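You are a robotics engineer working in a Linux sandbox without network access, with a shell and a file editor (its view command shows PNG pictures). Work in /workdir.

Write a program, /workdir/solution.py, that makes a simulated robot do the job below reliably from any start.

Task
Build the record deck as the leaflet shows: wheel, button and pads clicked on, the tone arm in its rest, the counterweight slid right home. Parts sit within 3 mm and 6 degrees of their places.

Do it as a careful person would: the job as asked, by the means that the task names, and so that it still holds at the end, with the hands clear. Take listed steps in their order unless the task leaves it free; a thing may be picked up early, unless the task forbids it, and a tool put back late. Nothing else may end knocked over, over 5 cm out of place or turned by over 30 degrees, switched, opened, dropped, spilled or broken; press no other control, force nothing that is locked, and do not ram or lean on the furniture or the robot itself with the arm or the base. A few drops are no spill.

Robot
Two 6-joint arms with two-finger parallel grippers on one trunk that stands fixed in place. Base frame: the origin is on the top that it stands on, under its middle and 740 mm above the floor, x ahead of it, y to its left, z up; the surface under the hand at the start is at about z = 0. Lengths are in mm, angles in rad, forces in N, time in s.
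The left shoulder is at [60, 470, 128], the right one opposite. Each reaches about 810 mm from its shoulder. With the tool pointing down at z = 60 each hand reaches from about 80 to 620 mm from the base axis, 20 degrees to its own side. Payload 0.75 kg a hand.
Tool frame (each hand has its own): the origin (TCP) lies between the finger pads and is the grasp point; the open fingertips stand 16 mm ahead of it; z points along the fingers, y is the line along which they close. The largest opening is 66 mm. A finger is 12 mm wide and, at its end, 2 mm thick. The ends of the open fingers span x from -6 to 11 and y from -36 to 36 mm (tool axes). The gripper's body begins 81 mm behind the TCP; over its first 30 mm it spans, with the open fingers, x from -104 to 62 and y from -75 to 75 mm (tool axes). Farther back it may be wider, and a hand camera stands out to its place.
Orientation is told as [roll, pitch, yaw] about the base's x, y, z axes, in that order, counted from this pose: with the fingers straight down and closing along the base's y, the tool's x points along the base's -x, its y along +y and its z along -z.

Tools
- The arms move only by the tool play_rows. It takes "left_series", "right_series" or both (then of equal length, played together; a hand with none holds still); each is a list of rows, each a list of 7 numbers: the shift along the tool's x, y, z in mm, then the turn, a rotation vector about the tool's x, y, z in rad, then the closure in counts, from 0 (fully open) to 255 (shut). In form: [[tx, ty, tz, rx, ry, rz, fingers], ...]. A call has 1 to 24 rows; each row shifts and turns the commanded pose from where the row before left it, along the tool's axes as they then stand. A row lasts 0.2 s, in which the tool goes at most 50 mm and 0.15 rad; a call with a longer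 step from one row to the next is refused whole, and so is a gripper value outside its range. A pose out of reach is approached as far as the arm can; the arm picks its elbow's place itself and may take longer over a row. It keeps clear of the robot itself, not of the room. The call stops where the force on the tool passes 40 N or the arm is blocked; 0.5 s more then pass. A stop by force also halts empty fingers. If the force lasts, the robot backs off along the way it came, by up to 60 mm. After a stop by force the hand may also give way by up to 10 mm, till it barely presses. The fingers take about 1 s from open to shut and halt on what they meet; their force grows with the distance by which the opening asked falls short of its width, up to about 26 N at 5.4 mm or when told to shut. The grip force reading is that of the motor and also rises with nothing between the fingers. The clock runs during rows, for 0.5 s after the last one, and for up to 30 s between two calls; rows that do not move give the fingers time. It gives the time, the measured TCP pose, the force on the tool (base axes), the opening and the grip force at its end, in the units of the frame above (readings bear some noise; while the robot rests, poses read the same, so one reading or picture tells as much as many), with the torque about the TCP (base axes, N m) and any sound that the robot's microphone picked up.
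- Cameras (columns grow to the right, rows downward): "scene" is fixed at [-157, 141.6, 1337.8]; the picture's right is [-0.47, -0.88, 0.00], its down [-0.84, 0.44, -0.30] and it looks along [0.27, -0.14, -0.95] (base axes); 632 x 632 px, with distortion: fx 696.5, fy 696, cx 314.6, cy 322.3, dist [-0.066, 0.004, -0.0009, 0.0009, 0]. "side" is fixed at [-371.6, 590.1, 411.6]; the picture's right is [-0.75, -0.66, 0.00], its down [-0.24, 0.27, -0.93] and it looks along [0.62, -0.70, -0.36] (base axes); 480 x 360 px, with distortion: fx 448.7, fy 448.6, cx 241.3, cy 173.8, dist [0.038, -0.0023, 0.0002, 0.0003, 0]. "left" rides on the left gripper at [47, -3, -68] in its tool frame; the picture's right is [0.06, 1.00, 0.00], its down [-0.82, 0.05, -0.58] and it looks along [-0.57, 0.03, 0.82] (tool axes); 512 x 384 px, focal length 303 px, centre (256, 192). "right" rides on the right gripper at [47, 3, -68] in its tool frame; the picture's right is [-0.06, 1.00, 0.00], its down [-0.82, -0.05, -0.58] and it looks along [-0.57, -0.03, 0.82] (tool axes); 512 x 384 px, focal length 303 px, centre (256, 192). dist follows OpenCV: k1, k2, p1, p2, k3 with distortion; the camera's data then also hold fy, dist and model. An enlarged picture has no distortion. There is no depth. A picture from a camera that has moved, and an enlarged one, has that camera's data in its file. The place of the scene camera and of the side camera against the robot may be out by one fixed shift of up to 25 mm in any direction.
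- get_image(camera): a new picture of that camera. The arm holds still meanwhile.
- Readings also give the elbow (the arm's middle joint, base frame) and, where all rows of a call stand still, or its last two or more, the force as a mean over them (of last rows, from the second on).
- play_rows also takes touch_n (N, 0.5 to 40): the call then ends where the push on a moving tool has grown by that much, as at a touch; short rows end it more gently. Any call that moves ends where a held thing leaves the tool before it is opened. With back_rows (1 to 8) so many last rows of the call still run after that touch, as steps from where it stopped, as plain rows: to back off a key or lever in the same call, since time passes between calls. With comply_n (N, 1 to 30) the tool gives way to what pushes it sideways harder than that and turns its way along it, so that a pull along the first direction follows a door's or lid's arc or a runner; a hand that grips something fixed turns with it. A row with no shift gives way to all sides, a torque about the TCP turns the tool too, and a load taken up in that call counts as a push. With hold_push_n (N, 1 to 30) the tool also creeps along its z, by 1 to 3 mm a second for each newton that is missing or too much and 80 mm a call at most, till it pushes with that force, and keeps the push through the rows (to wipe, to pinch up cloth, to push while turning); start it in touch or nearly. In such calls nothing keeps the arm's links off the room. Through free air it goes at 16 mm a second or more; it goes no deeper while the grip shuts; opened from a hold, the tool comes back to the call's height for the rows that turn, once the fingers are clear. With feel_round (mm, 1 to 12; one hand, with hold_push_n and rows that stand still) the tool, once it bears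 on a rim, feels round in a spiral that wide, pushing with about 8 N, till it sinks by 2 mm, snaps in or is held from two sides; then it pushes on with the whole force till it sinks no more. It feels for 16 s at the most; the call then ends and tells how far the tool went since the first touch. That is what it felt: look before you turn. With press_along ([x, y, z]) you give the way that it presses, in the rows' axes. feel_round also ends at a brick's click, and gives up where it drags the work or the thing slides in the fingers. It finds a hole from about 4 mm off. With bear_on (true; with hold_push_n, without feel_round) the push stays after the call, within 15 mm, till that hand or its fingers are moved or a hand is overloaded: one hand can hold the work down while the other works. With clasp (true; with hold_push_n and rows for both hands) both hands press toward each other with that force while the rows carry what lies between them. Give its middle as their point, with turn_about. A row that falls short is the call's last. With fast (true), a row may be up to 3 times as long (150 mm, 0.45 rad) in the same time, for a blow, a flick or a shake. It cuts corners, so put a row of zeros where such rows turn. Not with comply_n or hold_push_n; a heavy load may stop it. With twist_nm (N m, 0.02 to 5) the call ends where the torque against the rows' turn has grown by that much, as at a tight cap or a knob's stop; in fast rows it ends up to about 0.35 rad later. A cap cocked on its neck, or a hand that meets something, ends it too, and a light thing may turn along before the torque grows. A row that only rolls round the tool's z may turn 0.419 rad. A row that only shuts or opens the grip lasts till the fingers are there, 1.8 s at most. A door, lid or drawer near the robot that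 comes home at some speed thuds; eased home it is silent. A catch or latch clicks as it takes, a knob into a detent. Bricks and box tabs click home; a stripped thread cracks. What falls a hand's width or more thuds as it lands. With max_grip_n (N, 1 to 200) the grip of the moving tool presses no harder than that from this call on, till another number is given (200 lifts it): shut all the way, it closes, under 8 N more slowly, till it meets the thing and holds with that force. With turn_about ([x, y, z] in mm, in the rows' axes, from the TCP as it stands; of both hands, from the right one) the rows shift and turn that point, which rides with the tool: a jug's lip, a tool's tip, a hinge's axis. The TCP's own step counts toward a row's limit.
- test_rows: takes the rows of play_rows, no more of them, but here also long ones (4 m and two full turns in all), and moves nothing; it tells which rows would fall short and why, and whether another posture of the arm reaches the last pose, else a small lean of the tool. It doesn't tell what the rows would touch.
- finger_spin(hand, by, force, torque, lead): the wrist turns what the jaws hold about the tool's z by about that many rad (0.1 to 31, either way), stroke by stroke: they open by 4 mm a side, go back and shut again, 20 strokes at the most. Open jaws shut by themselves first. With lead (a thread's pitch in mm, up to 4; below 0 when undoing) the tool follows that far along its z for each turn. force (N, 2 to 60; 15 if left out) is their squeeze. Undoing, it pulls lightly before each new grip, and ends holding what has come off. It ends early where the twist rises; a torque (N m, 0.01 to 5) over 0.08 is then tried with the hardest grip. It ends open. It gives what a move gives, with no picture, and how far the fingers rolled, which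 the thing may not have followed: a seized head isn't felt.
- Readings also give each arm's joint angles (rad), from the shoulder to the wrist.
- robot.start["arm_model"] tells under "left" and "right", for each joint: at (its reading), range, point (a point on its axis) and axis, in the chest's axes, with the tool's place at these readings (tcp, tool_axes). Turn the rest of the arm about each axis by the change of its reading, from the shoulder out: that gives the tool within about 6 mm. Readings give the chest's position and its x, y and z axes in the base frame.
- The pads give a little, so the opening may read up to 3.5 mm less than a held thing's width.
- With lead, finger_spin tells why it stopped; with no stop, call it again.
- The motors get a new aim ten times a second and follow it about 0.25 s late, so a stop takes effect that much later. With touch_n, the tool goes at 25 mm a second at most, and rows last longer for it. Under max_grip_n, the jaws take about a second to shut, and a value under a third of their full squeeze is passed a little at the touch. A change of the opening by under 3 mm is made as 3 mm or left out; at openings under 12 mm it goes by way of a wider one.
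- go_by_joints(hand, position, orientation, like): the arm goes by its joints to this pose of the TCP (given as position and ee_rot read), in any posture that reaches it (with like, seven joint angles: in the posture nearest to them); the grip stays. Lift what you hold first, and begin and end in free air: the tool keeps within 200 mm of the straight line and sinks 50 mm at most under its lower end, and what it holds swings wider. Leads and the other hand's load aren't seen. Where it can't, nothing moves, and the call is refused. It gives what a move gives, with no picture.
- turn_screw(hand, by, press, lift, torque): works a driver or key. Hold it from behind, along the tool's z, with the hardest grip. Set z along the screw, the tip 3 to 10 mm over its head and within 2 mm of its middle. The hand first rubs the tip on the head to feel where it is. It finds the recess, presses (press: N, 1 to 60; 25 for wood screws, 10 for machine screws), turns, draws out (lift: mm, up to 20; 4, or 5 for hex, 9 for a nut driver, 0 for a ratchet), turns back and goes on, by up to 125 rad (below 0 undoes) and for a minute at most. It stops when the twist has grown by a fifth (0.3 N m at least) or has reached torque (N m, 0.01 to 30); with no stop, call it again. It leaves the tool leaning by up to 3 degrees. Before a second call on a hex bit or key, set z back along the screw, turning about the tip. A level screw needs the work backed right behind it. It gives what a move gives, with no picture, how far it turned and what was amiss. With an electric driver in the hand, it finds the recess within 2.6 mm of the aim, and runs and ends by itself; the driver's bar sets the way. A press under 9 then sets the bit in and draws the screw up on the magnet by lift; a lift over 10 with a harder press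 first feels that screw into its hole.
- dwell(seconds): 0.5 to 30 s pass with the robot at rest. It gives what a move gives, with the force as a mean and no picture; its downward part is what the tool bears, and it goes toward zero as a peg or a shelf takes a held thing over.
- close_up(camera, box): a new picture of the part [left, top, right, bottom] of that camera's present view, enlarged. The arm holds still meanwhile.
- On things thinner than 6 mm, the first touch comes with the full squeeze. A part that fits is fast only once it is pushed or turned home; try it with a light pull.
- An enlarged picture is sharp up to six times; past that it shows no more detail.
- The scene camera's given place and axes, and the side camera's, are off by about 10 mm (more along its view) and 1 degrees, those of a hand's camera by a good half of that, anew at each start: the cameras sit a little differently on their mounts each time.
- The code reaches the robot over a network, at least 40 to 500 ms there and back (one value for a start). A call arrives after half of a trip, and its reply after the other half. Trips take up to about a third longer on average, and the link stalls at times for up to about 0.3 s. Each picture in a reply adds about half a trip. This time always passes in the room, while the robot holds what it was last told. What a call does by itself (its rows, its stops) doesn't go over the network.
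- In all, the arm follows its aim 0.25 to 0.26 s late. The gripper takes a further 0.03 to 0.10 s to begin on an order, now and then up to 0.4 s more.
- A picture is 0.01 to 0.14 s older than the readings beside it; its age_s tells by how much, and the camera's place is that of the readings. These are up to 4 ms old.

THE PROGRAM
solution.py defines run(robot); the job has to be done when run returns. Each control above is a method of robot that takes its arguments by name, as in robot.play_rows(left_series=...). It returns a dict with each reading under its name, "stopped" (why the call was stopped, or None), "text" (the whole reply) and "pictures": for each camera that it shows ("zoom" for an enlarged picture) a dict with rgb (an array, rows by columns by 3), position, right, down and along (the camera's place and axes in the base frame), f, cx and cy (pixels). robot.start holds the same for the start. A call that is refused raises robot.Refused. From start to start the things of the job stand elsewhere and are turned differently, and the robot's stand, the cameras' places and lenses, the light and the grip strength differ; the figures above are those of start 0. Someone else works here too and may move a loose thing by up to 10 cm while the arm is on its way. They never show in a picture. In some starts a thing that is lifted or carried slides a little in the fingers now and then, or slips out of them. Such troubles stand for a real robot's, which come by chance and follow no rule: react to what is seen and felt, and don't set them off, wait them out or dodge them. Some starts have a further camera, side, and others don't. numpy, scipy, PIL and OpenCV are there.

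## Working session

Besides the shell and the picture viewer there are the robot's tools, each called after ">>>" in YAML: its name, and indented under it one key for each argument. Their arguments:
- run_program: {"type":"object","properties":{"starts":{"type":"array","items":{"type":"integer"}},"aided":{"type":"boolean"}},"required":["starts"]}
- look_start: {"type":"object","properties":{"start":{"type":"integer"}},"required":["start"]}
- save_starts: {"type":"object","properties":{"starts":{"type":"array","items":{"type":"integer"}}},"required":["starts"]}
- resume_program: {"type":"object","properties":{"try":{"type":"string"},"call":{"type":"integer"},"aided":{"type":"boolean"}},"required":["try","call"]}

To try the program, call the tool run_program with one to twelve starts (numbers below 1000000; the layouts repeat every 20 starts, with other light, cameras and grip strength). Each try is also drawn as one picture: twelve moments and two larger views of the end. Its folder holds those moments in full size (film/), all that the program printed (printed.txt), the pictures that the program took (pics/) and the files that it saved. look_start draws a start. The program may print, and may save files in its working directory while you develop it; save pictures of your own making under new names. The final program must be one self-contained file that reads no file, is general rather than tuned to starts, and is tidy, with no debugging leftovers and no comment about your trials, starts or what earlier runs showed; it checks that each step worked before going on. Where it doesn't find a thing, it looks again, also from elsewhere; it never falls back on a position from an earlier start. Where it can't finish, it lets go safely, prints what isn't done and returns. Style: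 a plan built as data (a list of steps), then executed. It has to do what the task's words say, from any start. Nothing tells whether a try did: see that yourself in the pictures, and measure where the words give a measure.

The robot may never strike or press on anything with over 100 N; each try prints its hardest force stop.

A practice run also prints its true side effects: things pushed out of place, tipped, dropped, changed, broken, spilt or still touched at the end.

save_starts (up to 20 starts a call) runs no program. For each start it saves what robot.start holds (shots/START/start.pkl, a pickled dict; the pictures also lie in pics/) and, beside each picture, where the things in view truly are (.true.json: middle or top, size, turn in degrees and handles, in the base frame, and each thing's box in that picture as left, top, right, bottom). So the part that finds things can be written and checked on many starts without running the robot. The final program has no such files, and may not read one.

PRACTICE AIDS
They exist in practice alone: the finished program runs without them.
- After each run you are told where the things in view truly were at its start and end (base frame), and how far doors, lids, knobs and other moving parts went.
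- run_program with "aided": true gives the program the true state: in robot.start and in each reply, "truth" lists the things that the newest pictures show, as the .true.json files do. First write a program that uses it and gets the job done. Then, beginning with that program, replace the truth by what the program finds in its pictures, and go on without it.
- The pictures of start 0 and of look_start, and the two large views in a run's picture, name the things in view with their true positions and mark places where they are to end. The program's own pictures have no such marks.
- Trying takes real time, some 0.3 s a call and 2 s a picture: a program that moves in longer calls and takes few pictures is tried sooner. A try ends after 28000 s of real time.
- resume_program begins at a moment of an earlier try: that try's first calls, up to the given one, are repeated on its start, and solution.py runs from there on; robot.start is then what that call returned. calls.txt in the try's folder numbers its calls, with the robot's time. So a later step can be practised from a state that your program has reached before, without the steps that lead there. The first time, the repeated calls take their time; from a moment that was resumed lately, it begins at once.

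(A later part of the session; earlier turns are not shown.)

```bash
cd /workdir && cat src/65_calibration.py src/72_search.py src/75_plan.py src/80_shop.py dev/aid.py dev/world.py dev/data.py dev/srch1.py dev/exp11.py
```

```text
# ---------------------------------------------------------------- measuring the arms' flaws

# Each view: the point of the plinth that the left hand looks at (the right one: mirrored), yaw, lean and distance.
CALIBRATION_VIEWS = [((0, 30), 0, 0, 280), ((-10, 60), 50, -5, 250), ((0, 30), -50, 0, 260),
                     ((10, -30), 0, 25, 300), ((0, 90), 20, -15, 260), ((0, -40), -10, 5, 250)]


class Calibration:
    """Finds both arms' flaws and the plinth's place from pictures of the plinth and of the fingers."""

    def __init__(self, hands, plinth):
        self.hands, self.guess, self.plinth = hands, plinth, plinth
        self.views, self.sightings = [], {}

    def note(self, hand, view, found, floor, of_fingers):
        """Keeps a fit to the plinth (or the fingers) in a view, with a floor for its covariance."""
        self.sightings.pop((view, of_fingers), None)
        if found.support > 0.25:
            covariance = np.linalg.inv(found.information + 1e-6 * np.eye(6)) + floor
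            whitening = np.linalg.cholesky(np.linalg.inv(covariance)).T
            self.sightings[view, of_fingers] = (hand, inv(view.camera), found.T, whitening)

    def sight_fingers(self, hand):
        """Fits the fingers to what is dark in all of a hand's views."""
        views = [view for owner, view in self.views if owner is hand]
        light = np.max([view.rgb for view in views], axis=(0, 3))
        shadow = hand.outlook()
        shadow.covered[:] = 0
        shadow.rgb = np.dstack([200 * np.clip(light / np.median(light), 0.2, 0.8)] * 3)
        ends, along = finger_ends(hand.opening), shadow.camera[:3, 2]
        starts = [slide(ends, [pose(along * depth)], shadow, 14, 0.7) for depth in range(-21, 22, 3)]
        best = max((fit(ends, T, [shadow], spread(4, 0.015), 2.5, 0.5) for T in starts), key=lambda f: f.support)
        self.note(hand, shadow, best, spread(0.15, 1.0 * DEG), True)

    def sight_plinth(self, hand, view, reach):
        along = hand.orient(view).camera[:3, 2]
        rolls = [nudged(self.plinth, np.r_[along * depth, along * angle * DEG], view.eye)
                 for angle in range(-8, 9, 2) for depth in (0, -15, 15)]
        starts = [slide(PLINTH, rolls, view, reach, 3)] + [self.plinth] * (reach < 30)
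        rough = [fit(PLINTH, T, [view], spread(15, 0.06), 10, 2).T for T in starts]
        best = max((fit(PLINTH, T, [view], spread(15, 0.06), 1.5, 1) for T in rough), key=lambda f: f.evidence)
        self.note(hand, view, best, spread(0.15, 0.04 * DEG), False)

    def unpack(self, x):
        flaws = dict(zip(self.hands, x[3:].reshape(len(self.hands), -1) * FLAW_SPREAD))
        return flaws, nudged(self.guess, np.r_[30 * x[:2], 0, 0, 0, 2 * DEG * x[2]])

    def misfits(self, x):
        flaws, plinth = self.unpack(x)
        found = []
        for (view, of_fingers), (hand, to_camera, T, whitening) in self.sightings.items():
            seen = inv(hand.mount(flaws[hand]))
            if not of_fingers:
                seen = seen @ inv(hand.tool_at(view.q, flaws[hand])) @ plinth
            found.append(whitening @ difference(inv(to_camera) @ seen, T))
        return np.reshape(found, (-1, 6))

    def solve(self):
        """Gives the misfit of each sighting."""
        x = np.zeros(3 + len(self.hands) * len(FLAW_SPREAD))
        for tolerance in (1e6, 3000, 300, 100, 30, 12):
            misfits = self.misfits(x)
            trust = np.repeat(1 / (1 + (misfits ** 2).sum(axis=1) / tolerance), 6)
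            J = np.array([(self.misfits(x + 1e-4 * e) - misfits).ravel() / 1e-4 for e in np.eye(len(x))]).T
            x -= np.linalg.solve(J.T @ (J * trust[:, None]) + np.eye(len(x)), J.T @ (trust * misfits.ravel()) + x)
        flaws, self.plinth = self.unpack(x)
        for hand in self.hands:
            hand.flaws = flaws[hand]
        return np.linalg.norm(self.misfits(x), axis=1)

    def work_out(self):
        """Fits all views, roughly first and then from what that gave; gives the hands that need more views."""
        for hand in self.hands:
            self.sight_fingers(hand)
        for reach in (70, 25, 10):
            self.solve()
            for hand, view in self.views:
                self.sight_plinth(hand, view, reach)
        good = collections.Counter((self.sightings[key][0], key[1]) for key, misfit in zip(self.sightings, self.solve()) if misfit < 4)
        return [hand for hand in self.hands if good[hand, False] < 5 or good[hand, True] < 1]
# ---------------------------------------------------------------- finding loose parts in views from above

Find = collections.namedtuple("Find", "evidence kind T support")
SIGHT_ANGLES = np.arange(0, 181, 5) * DEG


@functools.lru_cache(None)
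def stencils(kind):
    """A part's outlines about its middle, seen from SIGHT_ANGLES off its axis: points, tangents and lengths."""
    found = []
    for angle in SIGHT_ANGLES:
        points, tangents = kind.shape.outline(kind.middle + turn(Y * angle) @ (330 * Z), 1.0)
        chosen = np.arange(56) * len(points) // 56
        found.append((points[chosen] - kind.middle, tangents[chosen], len(points)))
    return [np.array(column) for column in zip(*found)]


@functools.lru_cache(None)
def attitudes(kind):
    """Directions that a part's axis may have, and by how much those in which it rests are favoured."""
    pitch = 4.2 / np.linalg.norm(kind.shape.corners - kind.middle, axis=1).max()
    rests = [angle_between(rest[:3, 2], Z) for rest in kind.rests]
    tilts = [(tilt, 1.0) for tilt in {0.0, *rests}] + [(tilt, 0.85) for tilt in np.arange(pitch, math.pi - pitch / 2, pitch)]
    found = [(turn(Z * yaw) @ turn(Y * tilt) @ Z, favour) for tilt, favour in tilts
             for yaw in np.linspace(0, 2 * math.pi, 1 + int(2 * math.pi * math.sin(tilt) / pitch), endpoint=False)]
    return [np.array(column) for column in zip(*found)]


class Search:
    """Looks for small parts among the edges that the things on the bench don't explain."""

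    def __init__(self, things, views):
        self.things, self.views = things, views
        self.hidden, self.relief = hidden_by(things), Relief(things)

    def spots(self, edges):
        """The pixels round which unexplained edges crowd."""
        view, strength = edges.view, edges.strength.copy()
        for thing in self.things:
            for pixel in seen_edges(thing.shape, thing.T, view, 1.0)[2] if thing.shape is not LEAFLET else ():
                cv2.circle(strength, np.round((pixel + 0.5) * edges.factor - 0.5).astype(int), 2, 0, -1)
        crowd = cv2.GaussianBlur(np.maximum(strength - 0.35, 0), (0, 0), 6)
        for _ in range(24):
            _, most, _, at = cv2.minMaxLoc(crowd)
            if most < 0.022:
                return
            cv2.circle(crowd, at, 15, 0, -1)
            yield (np.array(at) + 0.5) / edges.factor

    def guesses(self, kind, edges, pixel):
        """A few unlike poses in which a part's outline matches the edges near a pixel."""
        view, (axes, favours), (points, tangents, lengths) = edges.view, attitudes(kind), stencils(kind)
        spot = view.on_level(pixel, 15 + self.relief.under(view.on_level(pixel[None], 20), 0)[0])
        sight = unit(view.eye - spot)
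        sideways = unit(np.cross(axes, sight))
        frames = np.stack([np.cross(sideways, axes), sideways, axes], axis=1)
        angle = np.round(np.arccos(axes @ sight) / SIGHT_ANGLES[1]).astype(int)
        scale = view.f / (view.eye[2] - spot[2])
        supports, shifts = edges.match(spot + points[angle] @ frames, tangents[angle] @ frames, 15 * scale)
        scores = favours * lengths[angle] * (supports - 0.22)
        for _ in range(3):
            k = scores.argmax()
            middle = spot + view.camera[:3, :2] @ shifts[k] / scale
            yield scores[k], self.dropped(kind, pose(middle, frames[k].T) @ pose(-kind.middle), view)
            scores = np.where(axes @ axes[k] > 0.85, -np.inf, scores)

    def dropped(self, kind, T, view):
        """Pose T, shifted along the line of sight till the part lies on what is under it."""
        sight = view.eye - apply(T, kind.middle)
        for _ in range(3):
            T = shifted(T, -sight / sight[2] * self.relief.gap(apply(T, kind.shape.corners), 0))
        return T

    def measured(self, kind, T):
        """Fits a part to all views that show it."""
        middle = apply(T, kind.middle)
        views = [view for view in self.views if view.shows(view.pixels(around(middle, 8))).any()]
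        spins = ANY_TURN[:1] if kind.is_round else ANY_TURN[:12:3]
        slack = spread(4, 8 * DEG, 1e-4 if kind.is_round else 20 * DEG, T[:3, 2])
        best = max((fit(kind.shape, T @ spin, views, slack, 3.5, 1.2, self.hidden, middle) for spin in spins),
                   key=lambda f: f.evidence)
        return Find(best.evidence, kind, best.T, best.support)

    def proposals(self, kinds):
        rated = collections.defaultdict(list)
        for view in self.views:
            edges = EdgeMap(view, 0.75 * view.eye[2] / view.f)
            for pixel, kind in itertools.product(self.spots(edges), kinds):
                rated[kind] += self.guesses(kind, edges, pixel)
        return rated
# ---------------------------------------------------------------- the leaflet's steps

# A part goes onto another, to a seat in that one's frame, by sliding a depth along the seat's z axis.
Step = collections.namedtuple("Step", "part onto seat depth clicks", defaults=[False])

PLAN = [
    Step("bearing", "plinth", pose((*BEARING_AT, -21.4)), 21.4),
    Step("spindle", "bearing", pose((0, 0, 0.5)), 30.5),
    Step("wheel", "plinth", pose((*WHEEL_AT, 3.2)), 10.8, clicks=True),
    Step("button", "plinth", pose((*BUTTON_AT, 3.2)), 10.8, clicks=True),
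    Step("platter", "spindle", pose((0, 0, 39)), 34),
    Step("pad 1", "platter", THIRDS[0] @ pose((56, 0, 13.8)), 7.2, clicks=True),
    Step("pad 2", "platter", THIRDS[2] @ pose((56, 0, 13.8)), 7.2, clicks=True),
    Step("pad 3", "platter", THIRDS[1] @ pose((56, 0, 13.8)), 7.2, clicks=True),
    Step("rest", "plinth", pose((*REST_AT, -21.4)), 21.4),
    Step("pillar", "plinth", pose((*PILLAR_AT, -21.4)), 21.4),
    Step("tone arm", "pillar", pose((0, 0, 60)), 12),
    Step("weight", "tone arm", pose((11, 0, 8), swing(Z, X)), 23),
]


def kind_of(name):
    return KINDS[name.rstrip(" 123")]
# ---------------------------------------------------------------- the robot at its bench

PARKED = {"left": pose((330, 560, 260), TOOL_DOWN), "right": pose((330, -560, 260), TOOL_DOWN)}
# By how much a piece of the deck may have tilted and turned since it was last seen.
PLAY = {"plinth": (1e-4, 0.6 * DEG), "platter": (1.2 * DEG, 2 * DEG), "tone arm": (1e-4, 0.6 * DEG)}


class Shop:
    """Both hands and what is known of the bench."""

    def __init__(self, robot):
        self.robot, self.bench = robot, Bench()
        self.hands = [Hand(robot, name) for name in SHOULDER]

    def park(self, hand, beside=()):
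        if norm(hand.tool[:3, 3] - PARKED[hand.name][:3, 3]) > 40:
            hand.transit(hand.posture(PARKED[hand.name]), self.bench.relief(hand.load, beside=beside))

    def go(self, hand, T, near=None, beside=()):
        """Takes a hand to a pose, beside the other arm if that is given, or else with that one out of the way."""
        q = hand.posture(T, near)
        if q is None:
            raise Setback(f"the {hand.name} arm can't get there")
        for other in self.hands:
            if other is not hand and not beside:
                self.park(other)
        hand.transit(q, self.bench.relief(hand.load, beside=beside))

    def calibrate(self):
        """Has each hand look at the plinth from several sides, and from more of them while its views disagree."""
        calibration, unsure = Calibration(self.hands, self.bench["plinth"].T), self.hands
        for farther in (0, 30, 60):
            for hand, ((x, y), yaw, lean, distance) in itertools.product(unsure, CALIBRATION_VIEWS):
                point = apply(self.bench["plinth"].T, (x, y if hand.name == "left" else -y, 0))
                with contextlib.suppress(Setback):
                    self.go(hand, hand.viewpoint(point, (yaw + farther / 3) * DEG, lean * DEG, distance + farther))
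                    calibration.views.append((hand, hand.look()))
            unsure = calibration.work_out()
            if not unsure:
                self.bench.place("plinth", calibration.plinth)
                return
        raise Setback("the hands' cameras can't be calibrated")

    def face(self, point, distance=190):
        """Takes the nearer hand, opened wide, to where its camera looks down on a point; gives that hand."""
        relief = self.bench.relief()
        for hand in sorted(self.hands, key=lambda hand: norm(point - SHOULDER[hand.name])):
            for lean, yaw, farther in itertools.product((-15, 5, 25, -35), (0, 40, -40, 90, -90), (0, 40)):
                T = hand.viewpoint(point, yaw * DEG, lean * DEG, distance + farther)
                q = hand.posture(T)
                if q is not None and strain(q) < 2 and hand.is_clear(q, q, relief, 18, 22):
                    hand.set_opening(FULL_OPENING)
                    self.go(hand, T)
                    return hand
        raise Setback("no hand can look there")

    def confirm(self, part, hand):
        """Measures a loose part from where the hand is; it has to be about where it was thought to be."""
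        view = hand.look(around(part.corners, 10))
        hidden, middle = hidden_by(self.bench.others(part)), part.corners.mean(axis=0)
        upright, is_round = abs(part.T[2, 2]) > 0.999, kind_of(part.name).is_round
        slack = spread(3, (0.4 if upright else 3) * DEG, (1e-4 if upright and is_round else 4 * DEG), rise=1.2)
        starts = (part.T, slide(part.shape, [part.T], view, 10, 0.7, hidden))
        best = max((fit(part.shape, T, [view], slack, 3, 0.6, hidden, middle) for T in starts), key=lambda f: f.evidence)
        if best.support < 0.3:
            raise Setback("it isn't where it was")
        part.T = best.T

    def refit(self, thing, views, point, *ignored):
        """Measures anew where a piece of the deck is near a point, in one view after another; the deck shifts with it.

        The platter may have tipped toward that point.
        """
        hidden, T = hidden_by(self.bench.others(thing, *ignored)), thing.T
        tilt, yaw = PLAY.get(thing.name, (1e-4, 1e-4))
        about, starts = apply(inv(T), point), [T]
        if thing.name == "platter":
            axis, about = unit(np.cross(Z, about)), np.zeros(3)
            starts = [T @ pose(rotation=turn(axis * angle * DEG)) for angle in (0, -2.5, 2.5, 5)]
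        for view in views:
            settled = functools.partial(fit, thing.shape, views=[view], slack=spread(1.5, tilt, yaw, rise=0.02),
                                        step=0.8, hidden=hidden, about=apply(T, about))
            best = max((settled(start, reach=2) for start in starts), key=lambda f: f.evidence)
            if best.support < 0.4 and view is views[0]:
                turns = [T @ pose(rotation=turn(Z * k * yaw)) for k in range(-6, 7)]
                start = level_with(T, slide(thing.shape, turns, view, 15, 1, hidden), view)
                best = max(best, settled(start, reach=3), key=lambda f: f.evidence)
            if best.support < 0.2:
                raise Setback(f"the {thing.name} isn't where it was")
            T, starts, tilt, yaw = best.T, [best.T], min(tilt, 0.1 * DEG), min(yaw, 0.2 * DEG)
        self.bench.place("plinth", shifted(self.bench["plinth"].T, T[:3, 3] - thing.T[:3, 3]))
        self.bench.place(thing.name, T)
def fixtures(P):
    return [Thing('post',Shape(turned((32,600))),pose()),Thing('leaflet',Shape(*[block((194+16*k,-270,0),(386,270,44*(k+1))) for k in range(6)]),shifted(P,-Z*38))]+[Thing(n+' base',Shape(turned((105,25),(78,175))),pose(SHOULDER[n]*(1,1,0))) for n in SHOULDER]
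def restore(robot,path):
    st=pickle.load(open(path,'rb')); robot.start=dict(robot.start); robot.start['pictures']=pickle.load(open('/workdir/shots/0/start.pkl','rb'))['pictures']
    shop=Shop(robot); shapes={k:t.shape for k,t in true_things(load_truth(0)).items()}
    for k,T in st['things'].items(): shop.bench.add(k,shapes[k],T)
    shop.bench.seated=st['seated']
    for h,d in zip(shop.hands,st['hands']): h.__dict__.update(d)
    CFG['base']=st['call']; return shop
def orient(shop,t):
    k=t.name
    if abs(t.T[2,2])<.999 and k!='weight':
        h=shop.face(t.corners.mean(0)); v=h.look(around(t.corners,12)); m=apply(t.T,kind_of(k).middle)
        fs=[]
        for a in(0,180,90,270):
          for dz in (-4,0,4):
            T=slide(t.shape,[nudged(t.T,np.r_[0,0,dz,0,0,a*DEG],m)],v,8,.7); fs.append(fit(t.shape,T,[v],spread(3,3*DEG,5*DEG,rise=3),3,.6,about=m))
        t.T,s,*_=max(fs,key=lambda f:f.evidence); say('lying',k,round(s,2),'low %.1f'%t.corners[:,2].min()); snap(v,[(t.shape,t.T)],'lying'); del _FITS[:]
def locate(shop,part):
    for h in shop.hands: shop.park(h)
    th=true_things(shop.robot.get_image(camera='scene')['truth'],shop.W); c=[t for k,t in th.items() if k.rstrip(' 123')==part.name.rstrip(' 123')]
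    c=[t for t in c if all(norm(t.corners.mean(0)-o.corners.mean(0))>8 for o in shop.bench.others(part))]
    if not c: raise Setback('not found')
    part.T=min(c,key=lambda t:norm(t.T[:3,3]-part.T[:3,3])).T; say('located',part.name,part.T[:3,3]); orient(shop,part)
Shop.locate=locate
_print=print
def print(*a): say('PRINT',*a); _print(*a)
def experiment(robot):
    shop=Shop(robot); tr=robot.start['truth']; p=[t for t in tr if 'plinth' in t['name']][0]['centre']; P=pose((p[0],p[1],38))
    for t in fixtures(P)+[Thing('all',Shape(block((-200,-480,0),(290,480,85))),shifted(P,-Z*38)),Thing('plinth',PLINTH,P)]: shop.bench[t.name]=t
    shop.calibrate(); del _FITS[:]; shop.W=shop.bench['plinth'].T@inv(P); del shop.bench['all']
    th=true_things(tr,shop.W); shop.bench.update(th)
    todo=[s for s in PLAN if s.part not in CFG.get('skip',())]
    for s in todo: orient(shop,th[s.part])
    for step in todo:
        if step.onto!='plinth' and step.onto not in shop.bench.seated: continue
        say('==',step.part,'clock',robot.clock)
        f=Fitter(shop,step)
        if not f.run(CFG.get('attempts',2)):
            try: f.is_on=False; f.recover(False)
            except Setback as e: say('recover failed',e)
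    for h in shop.hands: shop.park(h)
    print('seated',list(shop.bench.seated))
NAMES={'bearing':'bearing','spindle':'spindle','spoked':'platter','pillar':'pillar','arm rest':'rest','tone':'tone arm','weight':'weight','wheel':'wheel','button':'button','pad':'pad'}
def true_things(truth,W=np.eye(4)):
    th={}
    for t in truth:
        T=pose(t['centre'][:2]+[t['foot_top_z'][0]],turn(Z*(t['yaw']+90)*DEG))
        if 'plinth' in t['name']: th['plinth']=Thing('plinth',PLINTH,W@shifted(T,Z*38))
        elif 'leaflet' in t['name']: th['leaflet']=Thing('leaflet',Shape(*[block((-97+8*k,-212,0),(97,212,22.2*(k+1))) for k in range(12)]),W@T)
        elif 'board' in t['name']: k='left board' if t['centre'][1]>0 else 'right board'; th[k]=Thing(k,LEFT_BOARD if t['centre'][1]>0 else RIGHT_BOARD,W@T)
        for key,k in NAMES.items():
            if key in t['name']:
                sh=KINDS[k].shape
                if k=='tone arm': T=T@pose((54,0,3))
                elif k=='weight' or t['tilt']:
                    R=turn(Z*t['yaw']*DEG)@turn(-Y*t['tilt']*DEG)
                    if k=='weight': R=R@swing(Z,Y) if t['foot_top_z'][1]-t['foot_top_z'][0]>15 else np.eye(3)
                    T=pose(t['centre'],R)@pose(-KINDS[k].middle)
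                n=k
                if k=='pad': n='pad %d'%(1+sum(x.startswith('pad') for x in th))
                th[n]=Thing(n,sh,W@T)
    th['post']=Thing('post',Shape(turned((32,600))),pose())
    for n in SHOULDER: th[n+' base']=Thing(n+' base',Shape(turned((105,25),(78,175))),pose(SHOULDER[n]*(1,1,0)))
    return th
def load_truth(s):
    d={}
    for c in('left','right','side','scene'):
        p=f'/workdir/shots/{s}/pics/000_{c}.true.json'
        if os.path.exists(p):
            for t in json.load(open(p))['things']: d[(t['name'],*t['centre'])]=t
    return list(d.values())
exec(open('/workdir/dev/lib.py').read()); exec(open('/workdir/dev/world.py').read())
STARTS=[21,23,24,25,26,28,29,31,32,35,38,39]
def unpng(p): return {**p,'rgb':cv2.imdecode(p['rgb'],1)}
def data(s):
    D=pickle.load(open(f'/workdir/runs/032_start{s}/data.pkl','rb')); D['start']['pictures']={k:unpng(v) for k,v in D['start']['pictures'].items()}
    for k in('scene','whole'): D[k]=unpng(D[k])
    D['tiles']=[unpng(t) for t in D['tiles']]; D['cal']=[(*c[:3],unpng(c[3])) for c in D['cal']]; D['above']=[(*a[:3],unpng(a[3]),[unpng(t) for t in a[4]]) for a in D['above']]
    return D
class Stub:
    def __init__(s,D): s.start=D['start']
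def setup(s):
    """calibrated shop, dataset, truth things, scene views, hand views"""
    D=data(s); shop=Shop(Stub(D)); fl,P=pickle.load(open(f'/workdir/tmp/cal{s}.pkl','rb'))
    for h,f in zip(shop.hands,fl): h.flaws=f
    tr=D['start']['truth']; p=[t for t in tr if 'plinth' in t['name']][0]['centre']; W=P@inv(pose((p[0],p[1],38)))
    allt={t['name']+str(t['centre']):t for t in load_truth(s%20)}
    D['W']=W; D['P']=P; D['things']=true_things(list(allt.values()),W); D['hv']=[]
    for name,q,op,whole,tl in D['above']:
        h=shop.hands[name=='right']; h.q,h.opening=q,op
        D['hv'].append([h.view_of(t) for t in tl])
    return shop,D
exec(open('/workdir/dev/data.py').read())
SMALL=['bearing','spindle','wheel','button','pad','rest','pillar','weight']; NM={v:k for k,v in KINDS.items()}
def prep(s):
    shop,D=setup(s); th=D['things']; th['leaflet'].shape=LEAFLET; th['post'].shape=POST
    big=[t for k,t in th.items() if k.rstrip(' 123') not in SMALL]; views=[]
    for i,vs in enumerate(D['hv']):
        c=np.array([(170,280),(220,-260),(420,-300)][i]); v=top_view(vs,c-200,c+200,1.6); views.append(v)
        for t in big:
            if t.name in('leaflet','post','left base','right base'): v.cover(t.shape,t.T)
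    for t in big:
        if t.name in('left board','right board','platter','tone arm'): t.T=fit(t.shape,t.T,views,spread(2,1e-4,DEG,rise=.1),2.5,1.5).T
    return D,th,big,views
if __name__=='__main__':
  for s in map(int,sys.argv[1:]):
    D,th,big,views=prep(s); S=Search(big,views); t0=time.time()
    R=S.proposals([KINDS[k] for k in SMALL]); t1=time.time(); print(s,'prop %.1fs'%(t1-t0),len(R[KINDS['pad']])//3)
    for k in SMALL:
        K=KINDS[k]; tr=[apply(t.T,K.middle) for n,t in th.items() if n.startswith(k)]; chosen=[]
        for sc,T in sorted(R[K],key=lambda r:-r[0]):
            if len(chosen)<8 and all(norm(apply(T,K.middle)-apply(o,K.middle))>5 or T[:3,2]@o[:3,2]<.95 for _,o in chosen): chosen.append((sc,T))
        out=[]
        for sc,T in chosen:
            f=S.measured(K,T); d=min(norm(apply(f.T,K.middle)-m) for m in tr)
            out.append(('*' if d<4 else '')+'%.0f:%.0f/%.2f'%(sc,f.evidence,f.support))
        print('  %-8s'%k,' '.join(out))
    print('  fits %.1fs'%(time.time()-t1))
def small(p): return {k:(cv2.imencode('.png',np.asarray(v,np.uint8))[1] if k=='rgb' else v) for k,v in p.items()}
def tiles(robot,camera,whole,low,high,scale):
    side=whole.size*min(1,whole.f/(whole.eye[2]*scale)); out=[]
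    grid=np.array([(x,y,0) for x in np.arange(low[0],high[0]+1,10) for y in np.arange(low[1],high[1]+1,10)],float)
    px=whole.pixels(grid); px=px[whole.shows(px,-8)]
    lo,hi=np.maximum(px.min(0),0),np.minimum(px.max(0),whole.size); n=np.ceil((hi-lo-.1*side)/(.9*side)).astype(int)
    for c in itertools.product(*[np.linspace(lo[k],max(lo[k],hi[k]-side[k]),max(n[k],1)) for k in(0,1)]):
        c=np.minimum(c,whole.size-side)
        if ((px>c+.05*side)&(px<c+.95*side)).all(1).any():
            out.append(small(robot.close_up(camera=camera,box=[int(round(v)) for v in(*c,*(c+side))])['pictures']['zoom']))
    return out
def experiment(robot):
    shop=Shop(robot); tr=robot.start['truth']; p=[t for t in tr if 'plinth' in t['name']][0]['centre']; P=pose((p[0],p[1],38))
    relief=Relief(fixtures(P)+[Thing('all',Shape(block((-200,-480,0),(290,480,85))),shifted(P,-Z*38))])
    D=dict(start={k:v for k,v in robot.start.items() if k not in('pictures','text')},cal=[],above=[]); D['start']['pictures']={k:small(v) for k,v in robot.start['pictures'].items()}
    for h in shop.hands: go(h,PARK[h.name],relief)
    r=robot.get_image(camera='scene'); D['scene']=small(r['pictures']['scene']); D['truth']=r['truth']; D['parked']=[h.q for h in shop.hands]
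    D['whole']=small(robot.close_up(camera='scene',box=[0,0,632,632])['pictures']['zoom'])
    D['tiles']=tiles(robot,'scene',View(r['pictures']['scene']),(0,-520),(580,500),2.0)
    for h in shop.hands:
        side=1 if h.name=='left' else -1
        for k,(off,yaw,lean,dist) in enumerate((((0,30),0,0,280),((-10,60),50,-5,250),((0,30),-50,0,260),((10,-30),0,25,300),((0,90),20,-15,260),((0,-40),-10,5,250))):
            tgt=apply(P,(off[0],off[1]*side,0))
            if go(h,view_pose(h,tgt,azimuth(h,tgt)+yaw*DEG,lean*DEG,dist),relief):
                D['cal'].append((h.name,h.q,h.opening,small(robot.get_image(camera=h.name)['pictures'][h.name])))
        for xy in((220,-260),(420,-300)) if side<0 else((170,280),):
            tgt=np.array([*xy,0.])
            if go(h,view_pose(h,tgt,azimuth(h,tgt),-15*DEG,330),relief):
                r=robot.get_image(camera=h.name); v=h.view_of(r['pictures'][h.name])
                D['above'].append((h.name,h.q,h.opening,small(r['pictures'][h.name]),tiles(robot,h.name,v,tgt[:2]-170,tgt[:2]+170,1.8)))
        go(h,PARK[h.name],relief)
    D['truth_end']=robot.get_image(camera='scene')['truth']
    pickle.dump(D,open('data.pkl','wb')); say(len(D['tiles']),len(D['cal']),[len(a[4]) for a in D['above']])
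```

```bash
cd /workdir && cat src/85_work.py
```

```text
# ---------------------------------------------------------------- putting one part in its place

PAD_POINT = np.array([PAD_MIDDLE, 0, 10.0])
SEARCH = [(0, 0), (0, 0), (0.9, 0), (-0.9, 0), (0, 0.9), (0, -0.9)]
GIVE = 12.0
PRESS_LEANS = np.array([0, 10, -10, 20, -20]) * DEG


def touching(point, rotation, opening):
    """The tool's pose with this rotation at which the lowest end of its fingertips is at a point."""
    corners = finger_ends(opening).corners @ rotation.T
    return pose(point - corners[corners[:, 2] < corners[:, 2].min() + 0.6].mean(axis=0), rotation)


class Fitter:
    """Does one step of the plan."""

    def __init__(self, shop, step):
        self.shop, self.bench, self.hands = shop, shop.bench, shop.hands
        self.step, self.kind = step, kind_of(step.part)
        self.part, self.receiver = self.bench[step.part], self.bench[step.onto]
        self.is_on = self.clicked = False
        self.tips, self.tried = step.onto == "platter", []

    @property
    def seat(self):
        return self.receiver.T @ self.step.seat

    @property
    def mouth(self):
        """Where the part's end begins to slide onto its seat."""
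        return self.seat @ pose(self.step.depth * Z)

    def target(self):
        way_out = self.seat[:3, 2]
        return Station([self.seat @ spin for spin in self.kind.turns], self.bench.relief(self.part), way_out,
                       min(10, self.step.depth - 6) if way_out[2] > 0.9 else 0)

    def fetch(self):
        """Takes the part in a grasp in which it can be seated; it may be set down and taken anew for that."""
        for _ in range(5):
            target = self.target()
            source = Station(self.kind.aliases(self.part.T), target.relief, shunned=self.tried)
            direct = best_carry(self.hands, self.kind, source, target)
            detour = None
            if direct is None or direct.cost > 11:
                detour = best_detour(self.hands, self.kind, source, target, direct.cost - 2 if direct else math.inf)
            if detour is None and direct is None:
                raise Setback("no hand can take it")
            hand = self.take(detour or direct)
            if hand and detour is None:
                return hand
            if hand:
                self.set_down(hand, self.kind.aliases(detour.leave.part))
        raise Setback("it can't be turned the right way")

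    def take(self, carry):
        """Gives the hand that has taken the part, or None if a close look shows that the grasp won't do."""
        hand, part = carry.hand, self.part
        part.T = carry.take.part
        self.tried.append(carry.take.q)
        hand.set_opening(carry.take.opening)
        self.shop.go(hand, part.T @ carry.grasp.tool @ pose(-HOVER * Z), carry.take.q)
        self.shop.confirm(part, hand)
        if Station([part.T], self.bench.relief(part)).hold(hand, carry.grasp) is None:
            return None
        tool = part.T @ carry.grasp.tool
        hand.move((tool @ pose(-16 * Z), 60), (tool, 30))
        hand.set_opening(0)
        if abs(hand.opening + 1.5 - carry.grasp.width) > 3:
            self.let_go(hand, carry.take.opening)
            raise Setback("the fingers didn't close on it")
        hand.load, hand.load_pose = part, inv(hand.tool) @ part.T
        hand.move((shifted(hand.tool, 18 * Z), 25), loose=hand.light_joints(Z))
        hand.move((shifted(hand.tool, 30 * Z), 60))
        self.inspect(hand, firm=False)
        self.tried.pop()
        return hand

    def inspect(self, hand, firm=True):
        """Measures how the part sits in the fingers, in which it may have slid or swung."""
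        shape = pad_shape(hand.opening + 1.3) if self.part.shape is PAD else self.part.shape
        view = hand.look(around(apply(hand.held, shape.corners), 9))
        T, axes, pivot = view.tool @ hand.load_pose, np.kron(np.eye(2), view.tool[:3, :3]), apply(view.tool, PAD_POINT)
        slack = axes @ np.diag(np.r_[2, 0.8, 2, np.array([2, 4, 2]) * DEG] ** 2) @ axes.T

        def settled(start, looseness=1.0):
            return fit(shape, start, [view], slack * looseness ** 2, 3 * looseness, 0.5, about=pivot)

        def slid(angle):
            swung = nudged(T, np.r_[0, 0, 0, view.tool[:3, 1] * angle * DEG], pivot)
            return slide(shape, [shifted(swung, depth * view.camera[:3, 2]) for depth in (0, -5, 5, 10)], view, 10, 0.7)

        far = max((settled(slid(angle)) for angle in (0, 9, -9, 19, -19, 30, -30)), key=lambda f: f.evidence)
        rated = [(0, settled(far.T)), (1.5, settled(T))] + [(3, settled(T, 0.1))] * firm
        best = max(rated, key=lambda r: r[0] + r[1].evidence)[1]
        if best.support < 0.3:
            raise Setback("it isn't seen in the fingers")
        hand.load_pose = inv(view.tool) @ best.T
        return best

    def hold_for(self, hand, station):
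        hold = station.hold(hand, Grasp(inv(hand.load_pose), hand.opening + 1.5, 0))
        if hold is None:
            raise Setback("it can't be brought there as it is held")
        return hold

    def set_down(self, hand, poses):
        hold = self.hold_for(hand, Station(poses, self.bench.relief(self.part), Z, 4))
        tool = shifted(hold.part @ inv(hand.load_pose), hold.short * Z)
        self.shop.go(hand, shifted(tool, 40 * Z), hold.q)
        hand.move((shifted(tool, 10 * Z), 60), (tool, 20))
        self.let_go(hand, hold.opening)
        self.part.T = hold.part
        self.shop.confirm(self.part, hand)

    def let_go(self, hand, opening):
        if hand.load:
            self.part.T = hand.held
        hand.set_opening(opening)
        hand.load = None
        hand.move((hand.tool @ pose(-12 * Z), 30), (hand.tool @ pose(-HOVER * Z), 80))

    def sight(self, hand, hold):
        """Looks past the load at the seat, and notes where the thing that has it stands."""
        mouth, R = self.mouth[:3, 3], (hold.part @ inv(hand.load_pose))[:3, :3]
        relief, body, outlook = self.bench.relief(self.part), hand.body(), hand.outlook()
        for ahead, aside in itertools.product((105, 130, 160), (30, -30, 45, -45, 60, -60, 80, -80)):
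            T = pose(mouth - R @ (8, aside, ahead), R)
            if (hand.posture(T, hold.q) is not None and relief.gap(apply(T, body), 11) > 12
                    and outlook.shows(outlook.pixels(apply(inv(T), around(mouth, 7)))).all()):
                break
        else:
            return
        self.shop.go(hand, T, hold.q)
        self.refit(hand, hand.look(), hand.look(around(mouth, 24)))

    def refit(self, hand, *views):
        for view in views if hand.load else ():
            view.cover(self.part.shape, view.tool @ hand.load_pose)
        self.shop.refit(self.receiver, views, self.mouth[:3, 3], hand.load)

    def insert(self, hand):
        """Slips the part onto its seat, slides it home as far as the fingers have room, and lets go.

        A pad is left loose on its pin, by which it turns the platter back to its place.
        """
        for offset in SEARCH:
            self.sight(hand, self.hold_for(hand, self.target()))
            hold = self.hold_for(hand, self.target())
            spin, axis = inv(self.seat) @ hold.part, self.seat[:3, 2]
            aim = pose((*offset, 0)) @ spin
            self.shop.go(hand, shifted(self.mouth @ aim @ inv(hand.load_pose), 22 * axis), hold.q)
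            self.inspect(hand)
            hand.move((shifted(self.mouth @ aim @ inv(hand.load_pose), 6 * axis), 25))
            if self.slip_on(hand, aim):
                break
            hand.move((shifted(hand.tool, 20 * axis), 25))
            self.inspect(hand)
        else:
            raise Setback("it doesn't slip onto its seat")
        self.is_on = True
        if self.tips:
            self.bench.place("platter", self.bench.home("platter"))
            hand.settle(hand.load_pose, self.seat)
        else:
            grip, force = pose(apply(inv(hand.load_pose), PAD_POINT)[2] * Z), 18 if axis[2] > 0.9 else 7
            end = self.seat @ pose((hold.short or -GIVE * self.step.clicks) * Z) @ spin
            hand.drive(hand.load_pose @ grip, end @ grip, force, not self.kind.is_round)
        self.let_go(hand, hold.opening)

    def slip_on(self, hand, aim):
        """Brings the part's end through the mouth, at a pose in its frame; tells whether it went in."""
        with_turn, goal = not self.kind.is_round, self.mouth @ aim
        hand.settle(hand.load_pose, goal, with_turn)
        for _ in range(3 + self.tips):
            depth = min(-3.5, hand.miss(hand.load_pose, goal)[2] - 3)
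            hand.ease(*hand.correction(hand.load_pose, goal @ pose(depth * Z), with_turn), 9)
            if hand.miss(hand.load_pose, goal)[2] < -1.7 - self.tips:
                self.inspect(hand)
                if self.tips:
                    self.refit(hand, hand.look())
                miss = hand.miss(hand.load_pose, self.mouth @ aim)
                if norm(miss[:2]) > 2.8 or goal[2, 3] - self.mouth[2, 3] > 4:
                    return False
                if miss[2] < -1.5 - self.tips / 2:
                    return True
        return False

    def standing_out(self, hand):
        """Looks how far the part stands out from its place; None if it isn't on its seat."""
        step, shape = self.step, self.part.shape
        view = hand.look(around(apply(self.seat, shape.corners), step.depth / 2 + 10))
        if step.onto in ("platter", "tone arm"):
            self.refit(hand, hand.look())
        home, axis, hidden = self.seat, self.seat[:3, 2], hidden_by(self.bench.others(self.part))
        slack = spread(0.5, 1.5 * DEG, 1e-4 if self.kind.is_round else 3 * DEG, axis, 2)
        T, support, *_ = max((fit(shape, shifted(home, out * axis), [view], slack, 1.5, 0.6, hidden)
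                             for out in np.arange(0, step.depth, 2.5)), key=lambda f: f.evidence)
        miss = difference(inv(home) @ T, np.eye(4))
        if support < 0.25 or norm(miss[:2]) > 2 or norm(miss[3:]) > 4.5 * DEG:
            return None
        self.part.T = shifted(home, miss[2] * axis)
        return miss[2]

    def touches(self, poses, grasps, relief, hands):
        """The cheapest way for one of some hands to bring its empty fingers into one of some grasps, or None."""
        station = Station(poses, relief, Z, shunned=self.tried)
        holds = [(station.hold(hand, grasp), hand, grasp) for hand in hands for grasp in grasps]
        return min((Carry(hold.cost + grasp.cost, hand, grasp, hold, None) for hold, hand, grasp in holds if hold),
                   key=lambda touch: touch.cost, default=None)

    def approach(self, touch, beside=()):
        """Brings a hand to 6 mm above a touch; gives the touched frame in the tool's."""
        if touch is None:
            raise Setback("no hand can press it")
        hand, tool = touch.hand, touch.take.part @ touch.grasp.tool
        self.tried.append(touch.take.q)
        hand.set_opening(touch.take.opening)
        self.shop.go(hand, tool @ pose(-HOVER * Z), touch.take.q, beside)
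        hand.move((shifted(tool, 14 * Z), 80), (shifted(tool, 6 * Z), 40))
        self.tried.pop()
        return inv(touch.grasp.tool)

    @staticmethod
    def withdraw(hand):
        hand.move((shifted(hand.tool, 10 * Z), 40), (shifted(hand.tool, 10 * Z) @ pose(-45 * Z), 80))

    def crown_touch(self, hands, beside=()):
        opening, top = self.kind.crown
        grasps = [Grasp(touching((0, 0, 0), turn(Y * lean) @ TOOL_DOWN, opening), opening - 9, 3 * abs(lean))
                  for lean in PRESS_LEANS]
        spins = HALF_TURNS if self.kind.turns is HALF_TURNS else ANY_TURN
        return self.touches([self.part.T @ pose(top * Z) @ spin for spin in spins], grasps,
                            self.bench.relief(self.part, beside=beside), hands)

    def press(self, out, touch, beside=()):
        """Presses on the part with two fingertips till it clicks or goes no farther; gives the hand."""
        rider, hand, crown = self.approach(touch, beside), touch.hand, touch.take.part
        hand.settle(rider, crown)
        hand.heard_click = False
        hand.drive(rider, crown @ pose(-(out + GIVE) * Z), 26)
        self.withdraw(hand)
        return hand

    def press_braced(self, out):
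        """Presses a pad while the other hand holds down the platter's rim across from it; gives a hand that looks on."""
        level = self.bench.home("platter")
        across = heading(self.receiver.T @ self.step.seat) + math.pi
        rim = pose(level[:3, 3], turn(Z * across)) @ pose((82, 0, 13.3))
        grasps = [Grasp(touching((0, 0, 0), turn(Y * lean * DEG) @ turn(Z * spin * DEG) @ TOOL_DOWN, 2), -7,
                        abs(spin) / 90 + (28 - lean) / 6) for lean in (16, 28) for spin in range(-90, 91, 30)]
        pairs = []
        for holder, presser in itertools.permutations(self.hands):
            brace = self.touches([rim], grasps, self.bench.relief(self.receiver), [holder])
            arm = brace and holder.as_things(brace.take.q)
            touch = brace and self.crown_touch([presser], arm)
            if touch:
                pairs.append((brace.cost + touch.cost, brace, touch, arm))
        _, brace, touch, arm = min(pairs, key=lambda pair: pair[0], default=(None,) * 4)
        rider = self.approach(brace)
        brace.hand.settle(rider, rim)
        brace.hand.heard_click = False
        brace.hand.drive(rider, rim, 5)
        brace.hand.stiffen(-14 * Z)
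        self.shop.park(self.press(out, touch, arm), arm)
        brace.hand.drive(rider, rim, 5)
        self.withdraw(brace.hand)
        return self.shop.face(self.mouth[:3, 3])

    def squeeze(self, out):
        """Pinches the weight and the tone arm's hub together, so that nothing pushes the deck; gives the hand."""
        width = min(FULL_OPENING - 9, 34 + 1.5 * out)
        middle = self.receiver.T @ pose((6 + max(out / 4, out + 17 - width / 2), 0, 13.3), turn(Z * math.pi / 2))
        grasps = [Grasp(pose(rotation=turn(Y * lean) @ TOOL_DOWN) @ pose((-FINGER_MIDDLE, 0, -PAD_END)), width, abs(lean))
                  for lean in PRESS_LEANS]
        touch = self.touches([middle @ half for half in HALF_TURNS], grasps, self.bench.relief(self.part, self.receiver), self.hands)
        rider, hand = self.approach(touch), touch.hand
        hand.move((touch.take.part @ inv(rider), 25))
        hand.set_opening(0)
        hand.ease(np.zeros(6), hand.light_joints(Z))
        self.let_go(hand, width + 9)
        return hand

    def secure(self, hand):
        """Presses the part till it is seen to be home and, if it has to, has clicked."""
        for presses in range(4):
            self.clicked |= any(either.heard_click for either in self.hands)
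            out = self.standing_out(hand)
            if out is None:
                self.is_on = False
                raise Setback("it isn't on its seat")
            if out < (2.2 if presses or self.clicked else 1.0) and (self.clicked or not self.step.clicks or presses > 1):
                self.part.T, self.bench.seated[self.step.part] = self.seat, self.step
                return
            if presses == 3:
                raise Setback("it doesn't go home")
            if self.tips:
                hand = self.press_braced(out)
            else:
                hand = self.press(out, self.crown_touch(self.hands)) if self.kind.crown else self.squeeze(out)

    def recover(self, keep):
        """Draws the hands back after a setback. Gives the hand that keeps the part, or finds the part anew."""
        for hand in self.hands:
            hand.anchor()
            if hand.load and hand.opening < 3:
                hand.load = None
            if hand.load and not self.is_on:
                near_seat = norm(hand.held[:3, 3] - self.mouth[:3, 3]) < 12
                way = self.seat[:3, 2] if near_seat else Z
                hand.move((shifted(hand.tool, 20 * way), 20), loose=hand.light_joints(way))
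                self.inspect(hand)
                if keep:
                    return hand
                relief = self.bench.relief(self.part)
                self.set_down(hand, [A for T in stopovers(relief, hand, self.kind) for A in self.kind.aliases(T)])
            elif hand.load or self.bench.relief().gap(apply(hand.tool, hand.body()), 18) < 20:
                self.let_go(hand, hand.opening + 10 * bool(hand.load))
        if self.is_on:
            return self.shop.face(self.mouth[:3, 3])
        self.shop.locate(self.part)
        return None

    def run(self, attempts=6):
        """Tells whether the step got done."""
        hand = None
        for attempt in range(attempts):
            try:
                if attempt:
                    hand = self.recover(keep=attempt % 2 == 1)
                if not self.is_on:
                    hand = hand or self.fetch()
                    for either in self.hands:
                        either.heard_click = self.clicked = False
                    self.insert(hand)
                self.secure(hand)
                return True
            except Setback as why:
                print(f"{self.step.part}: {why}")
        return False
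```

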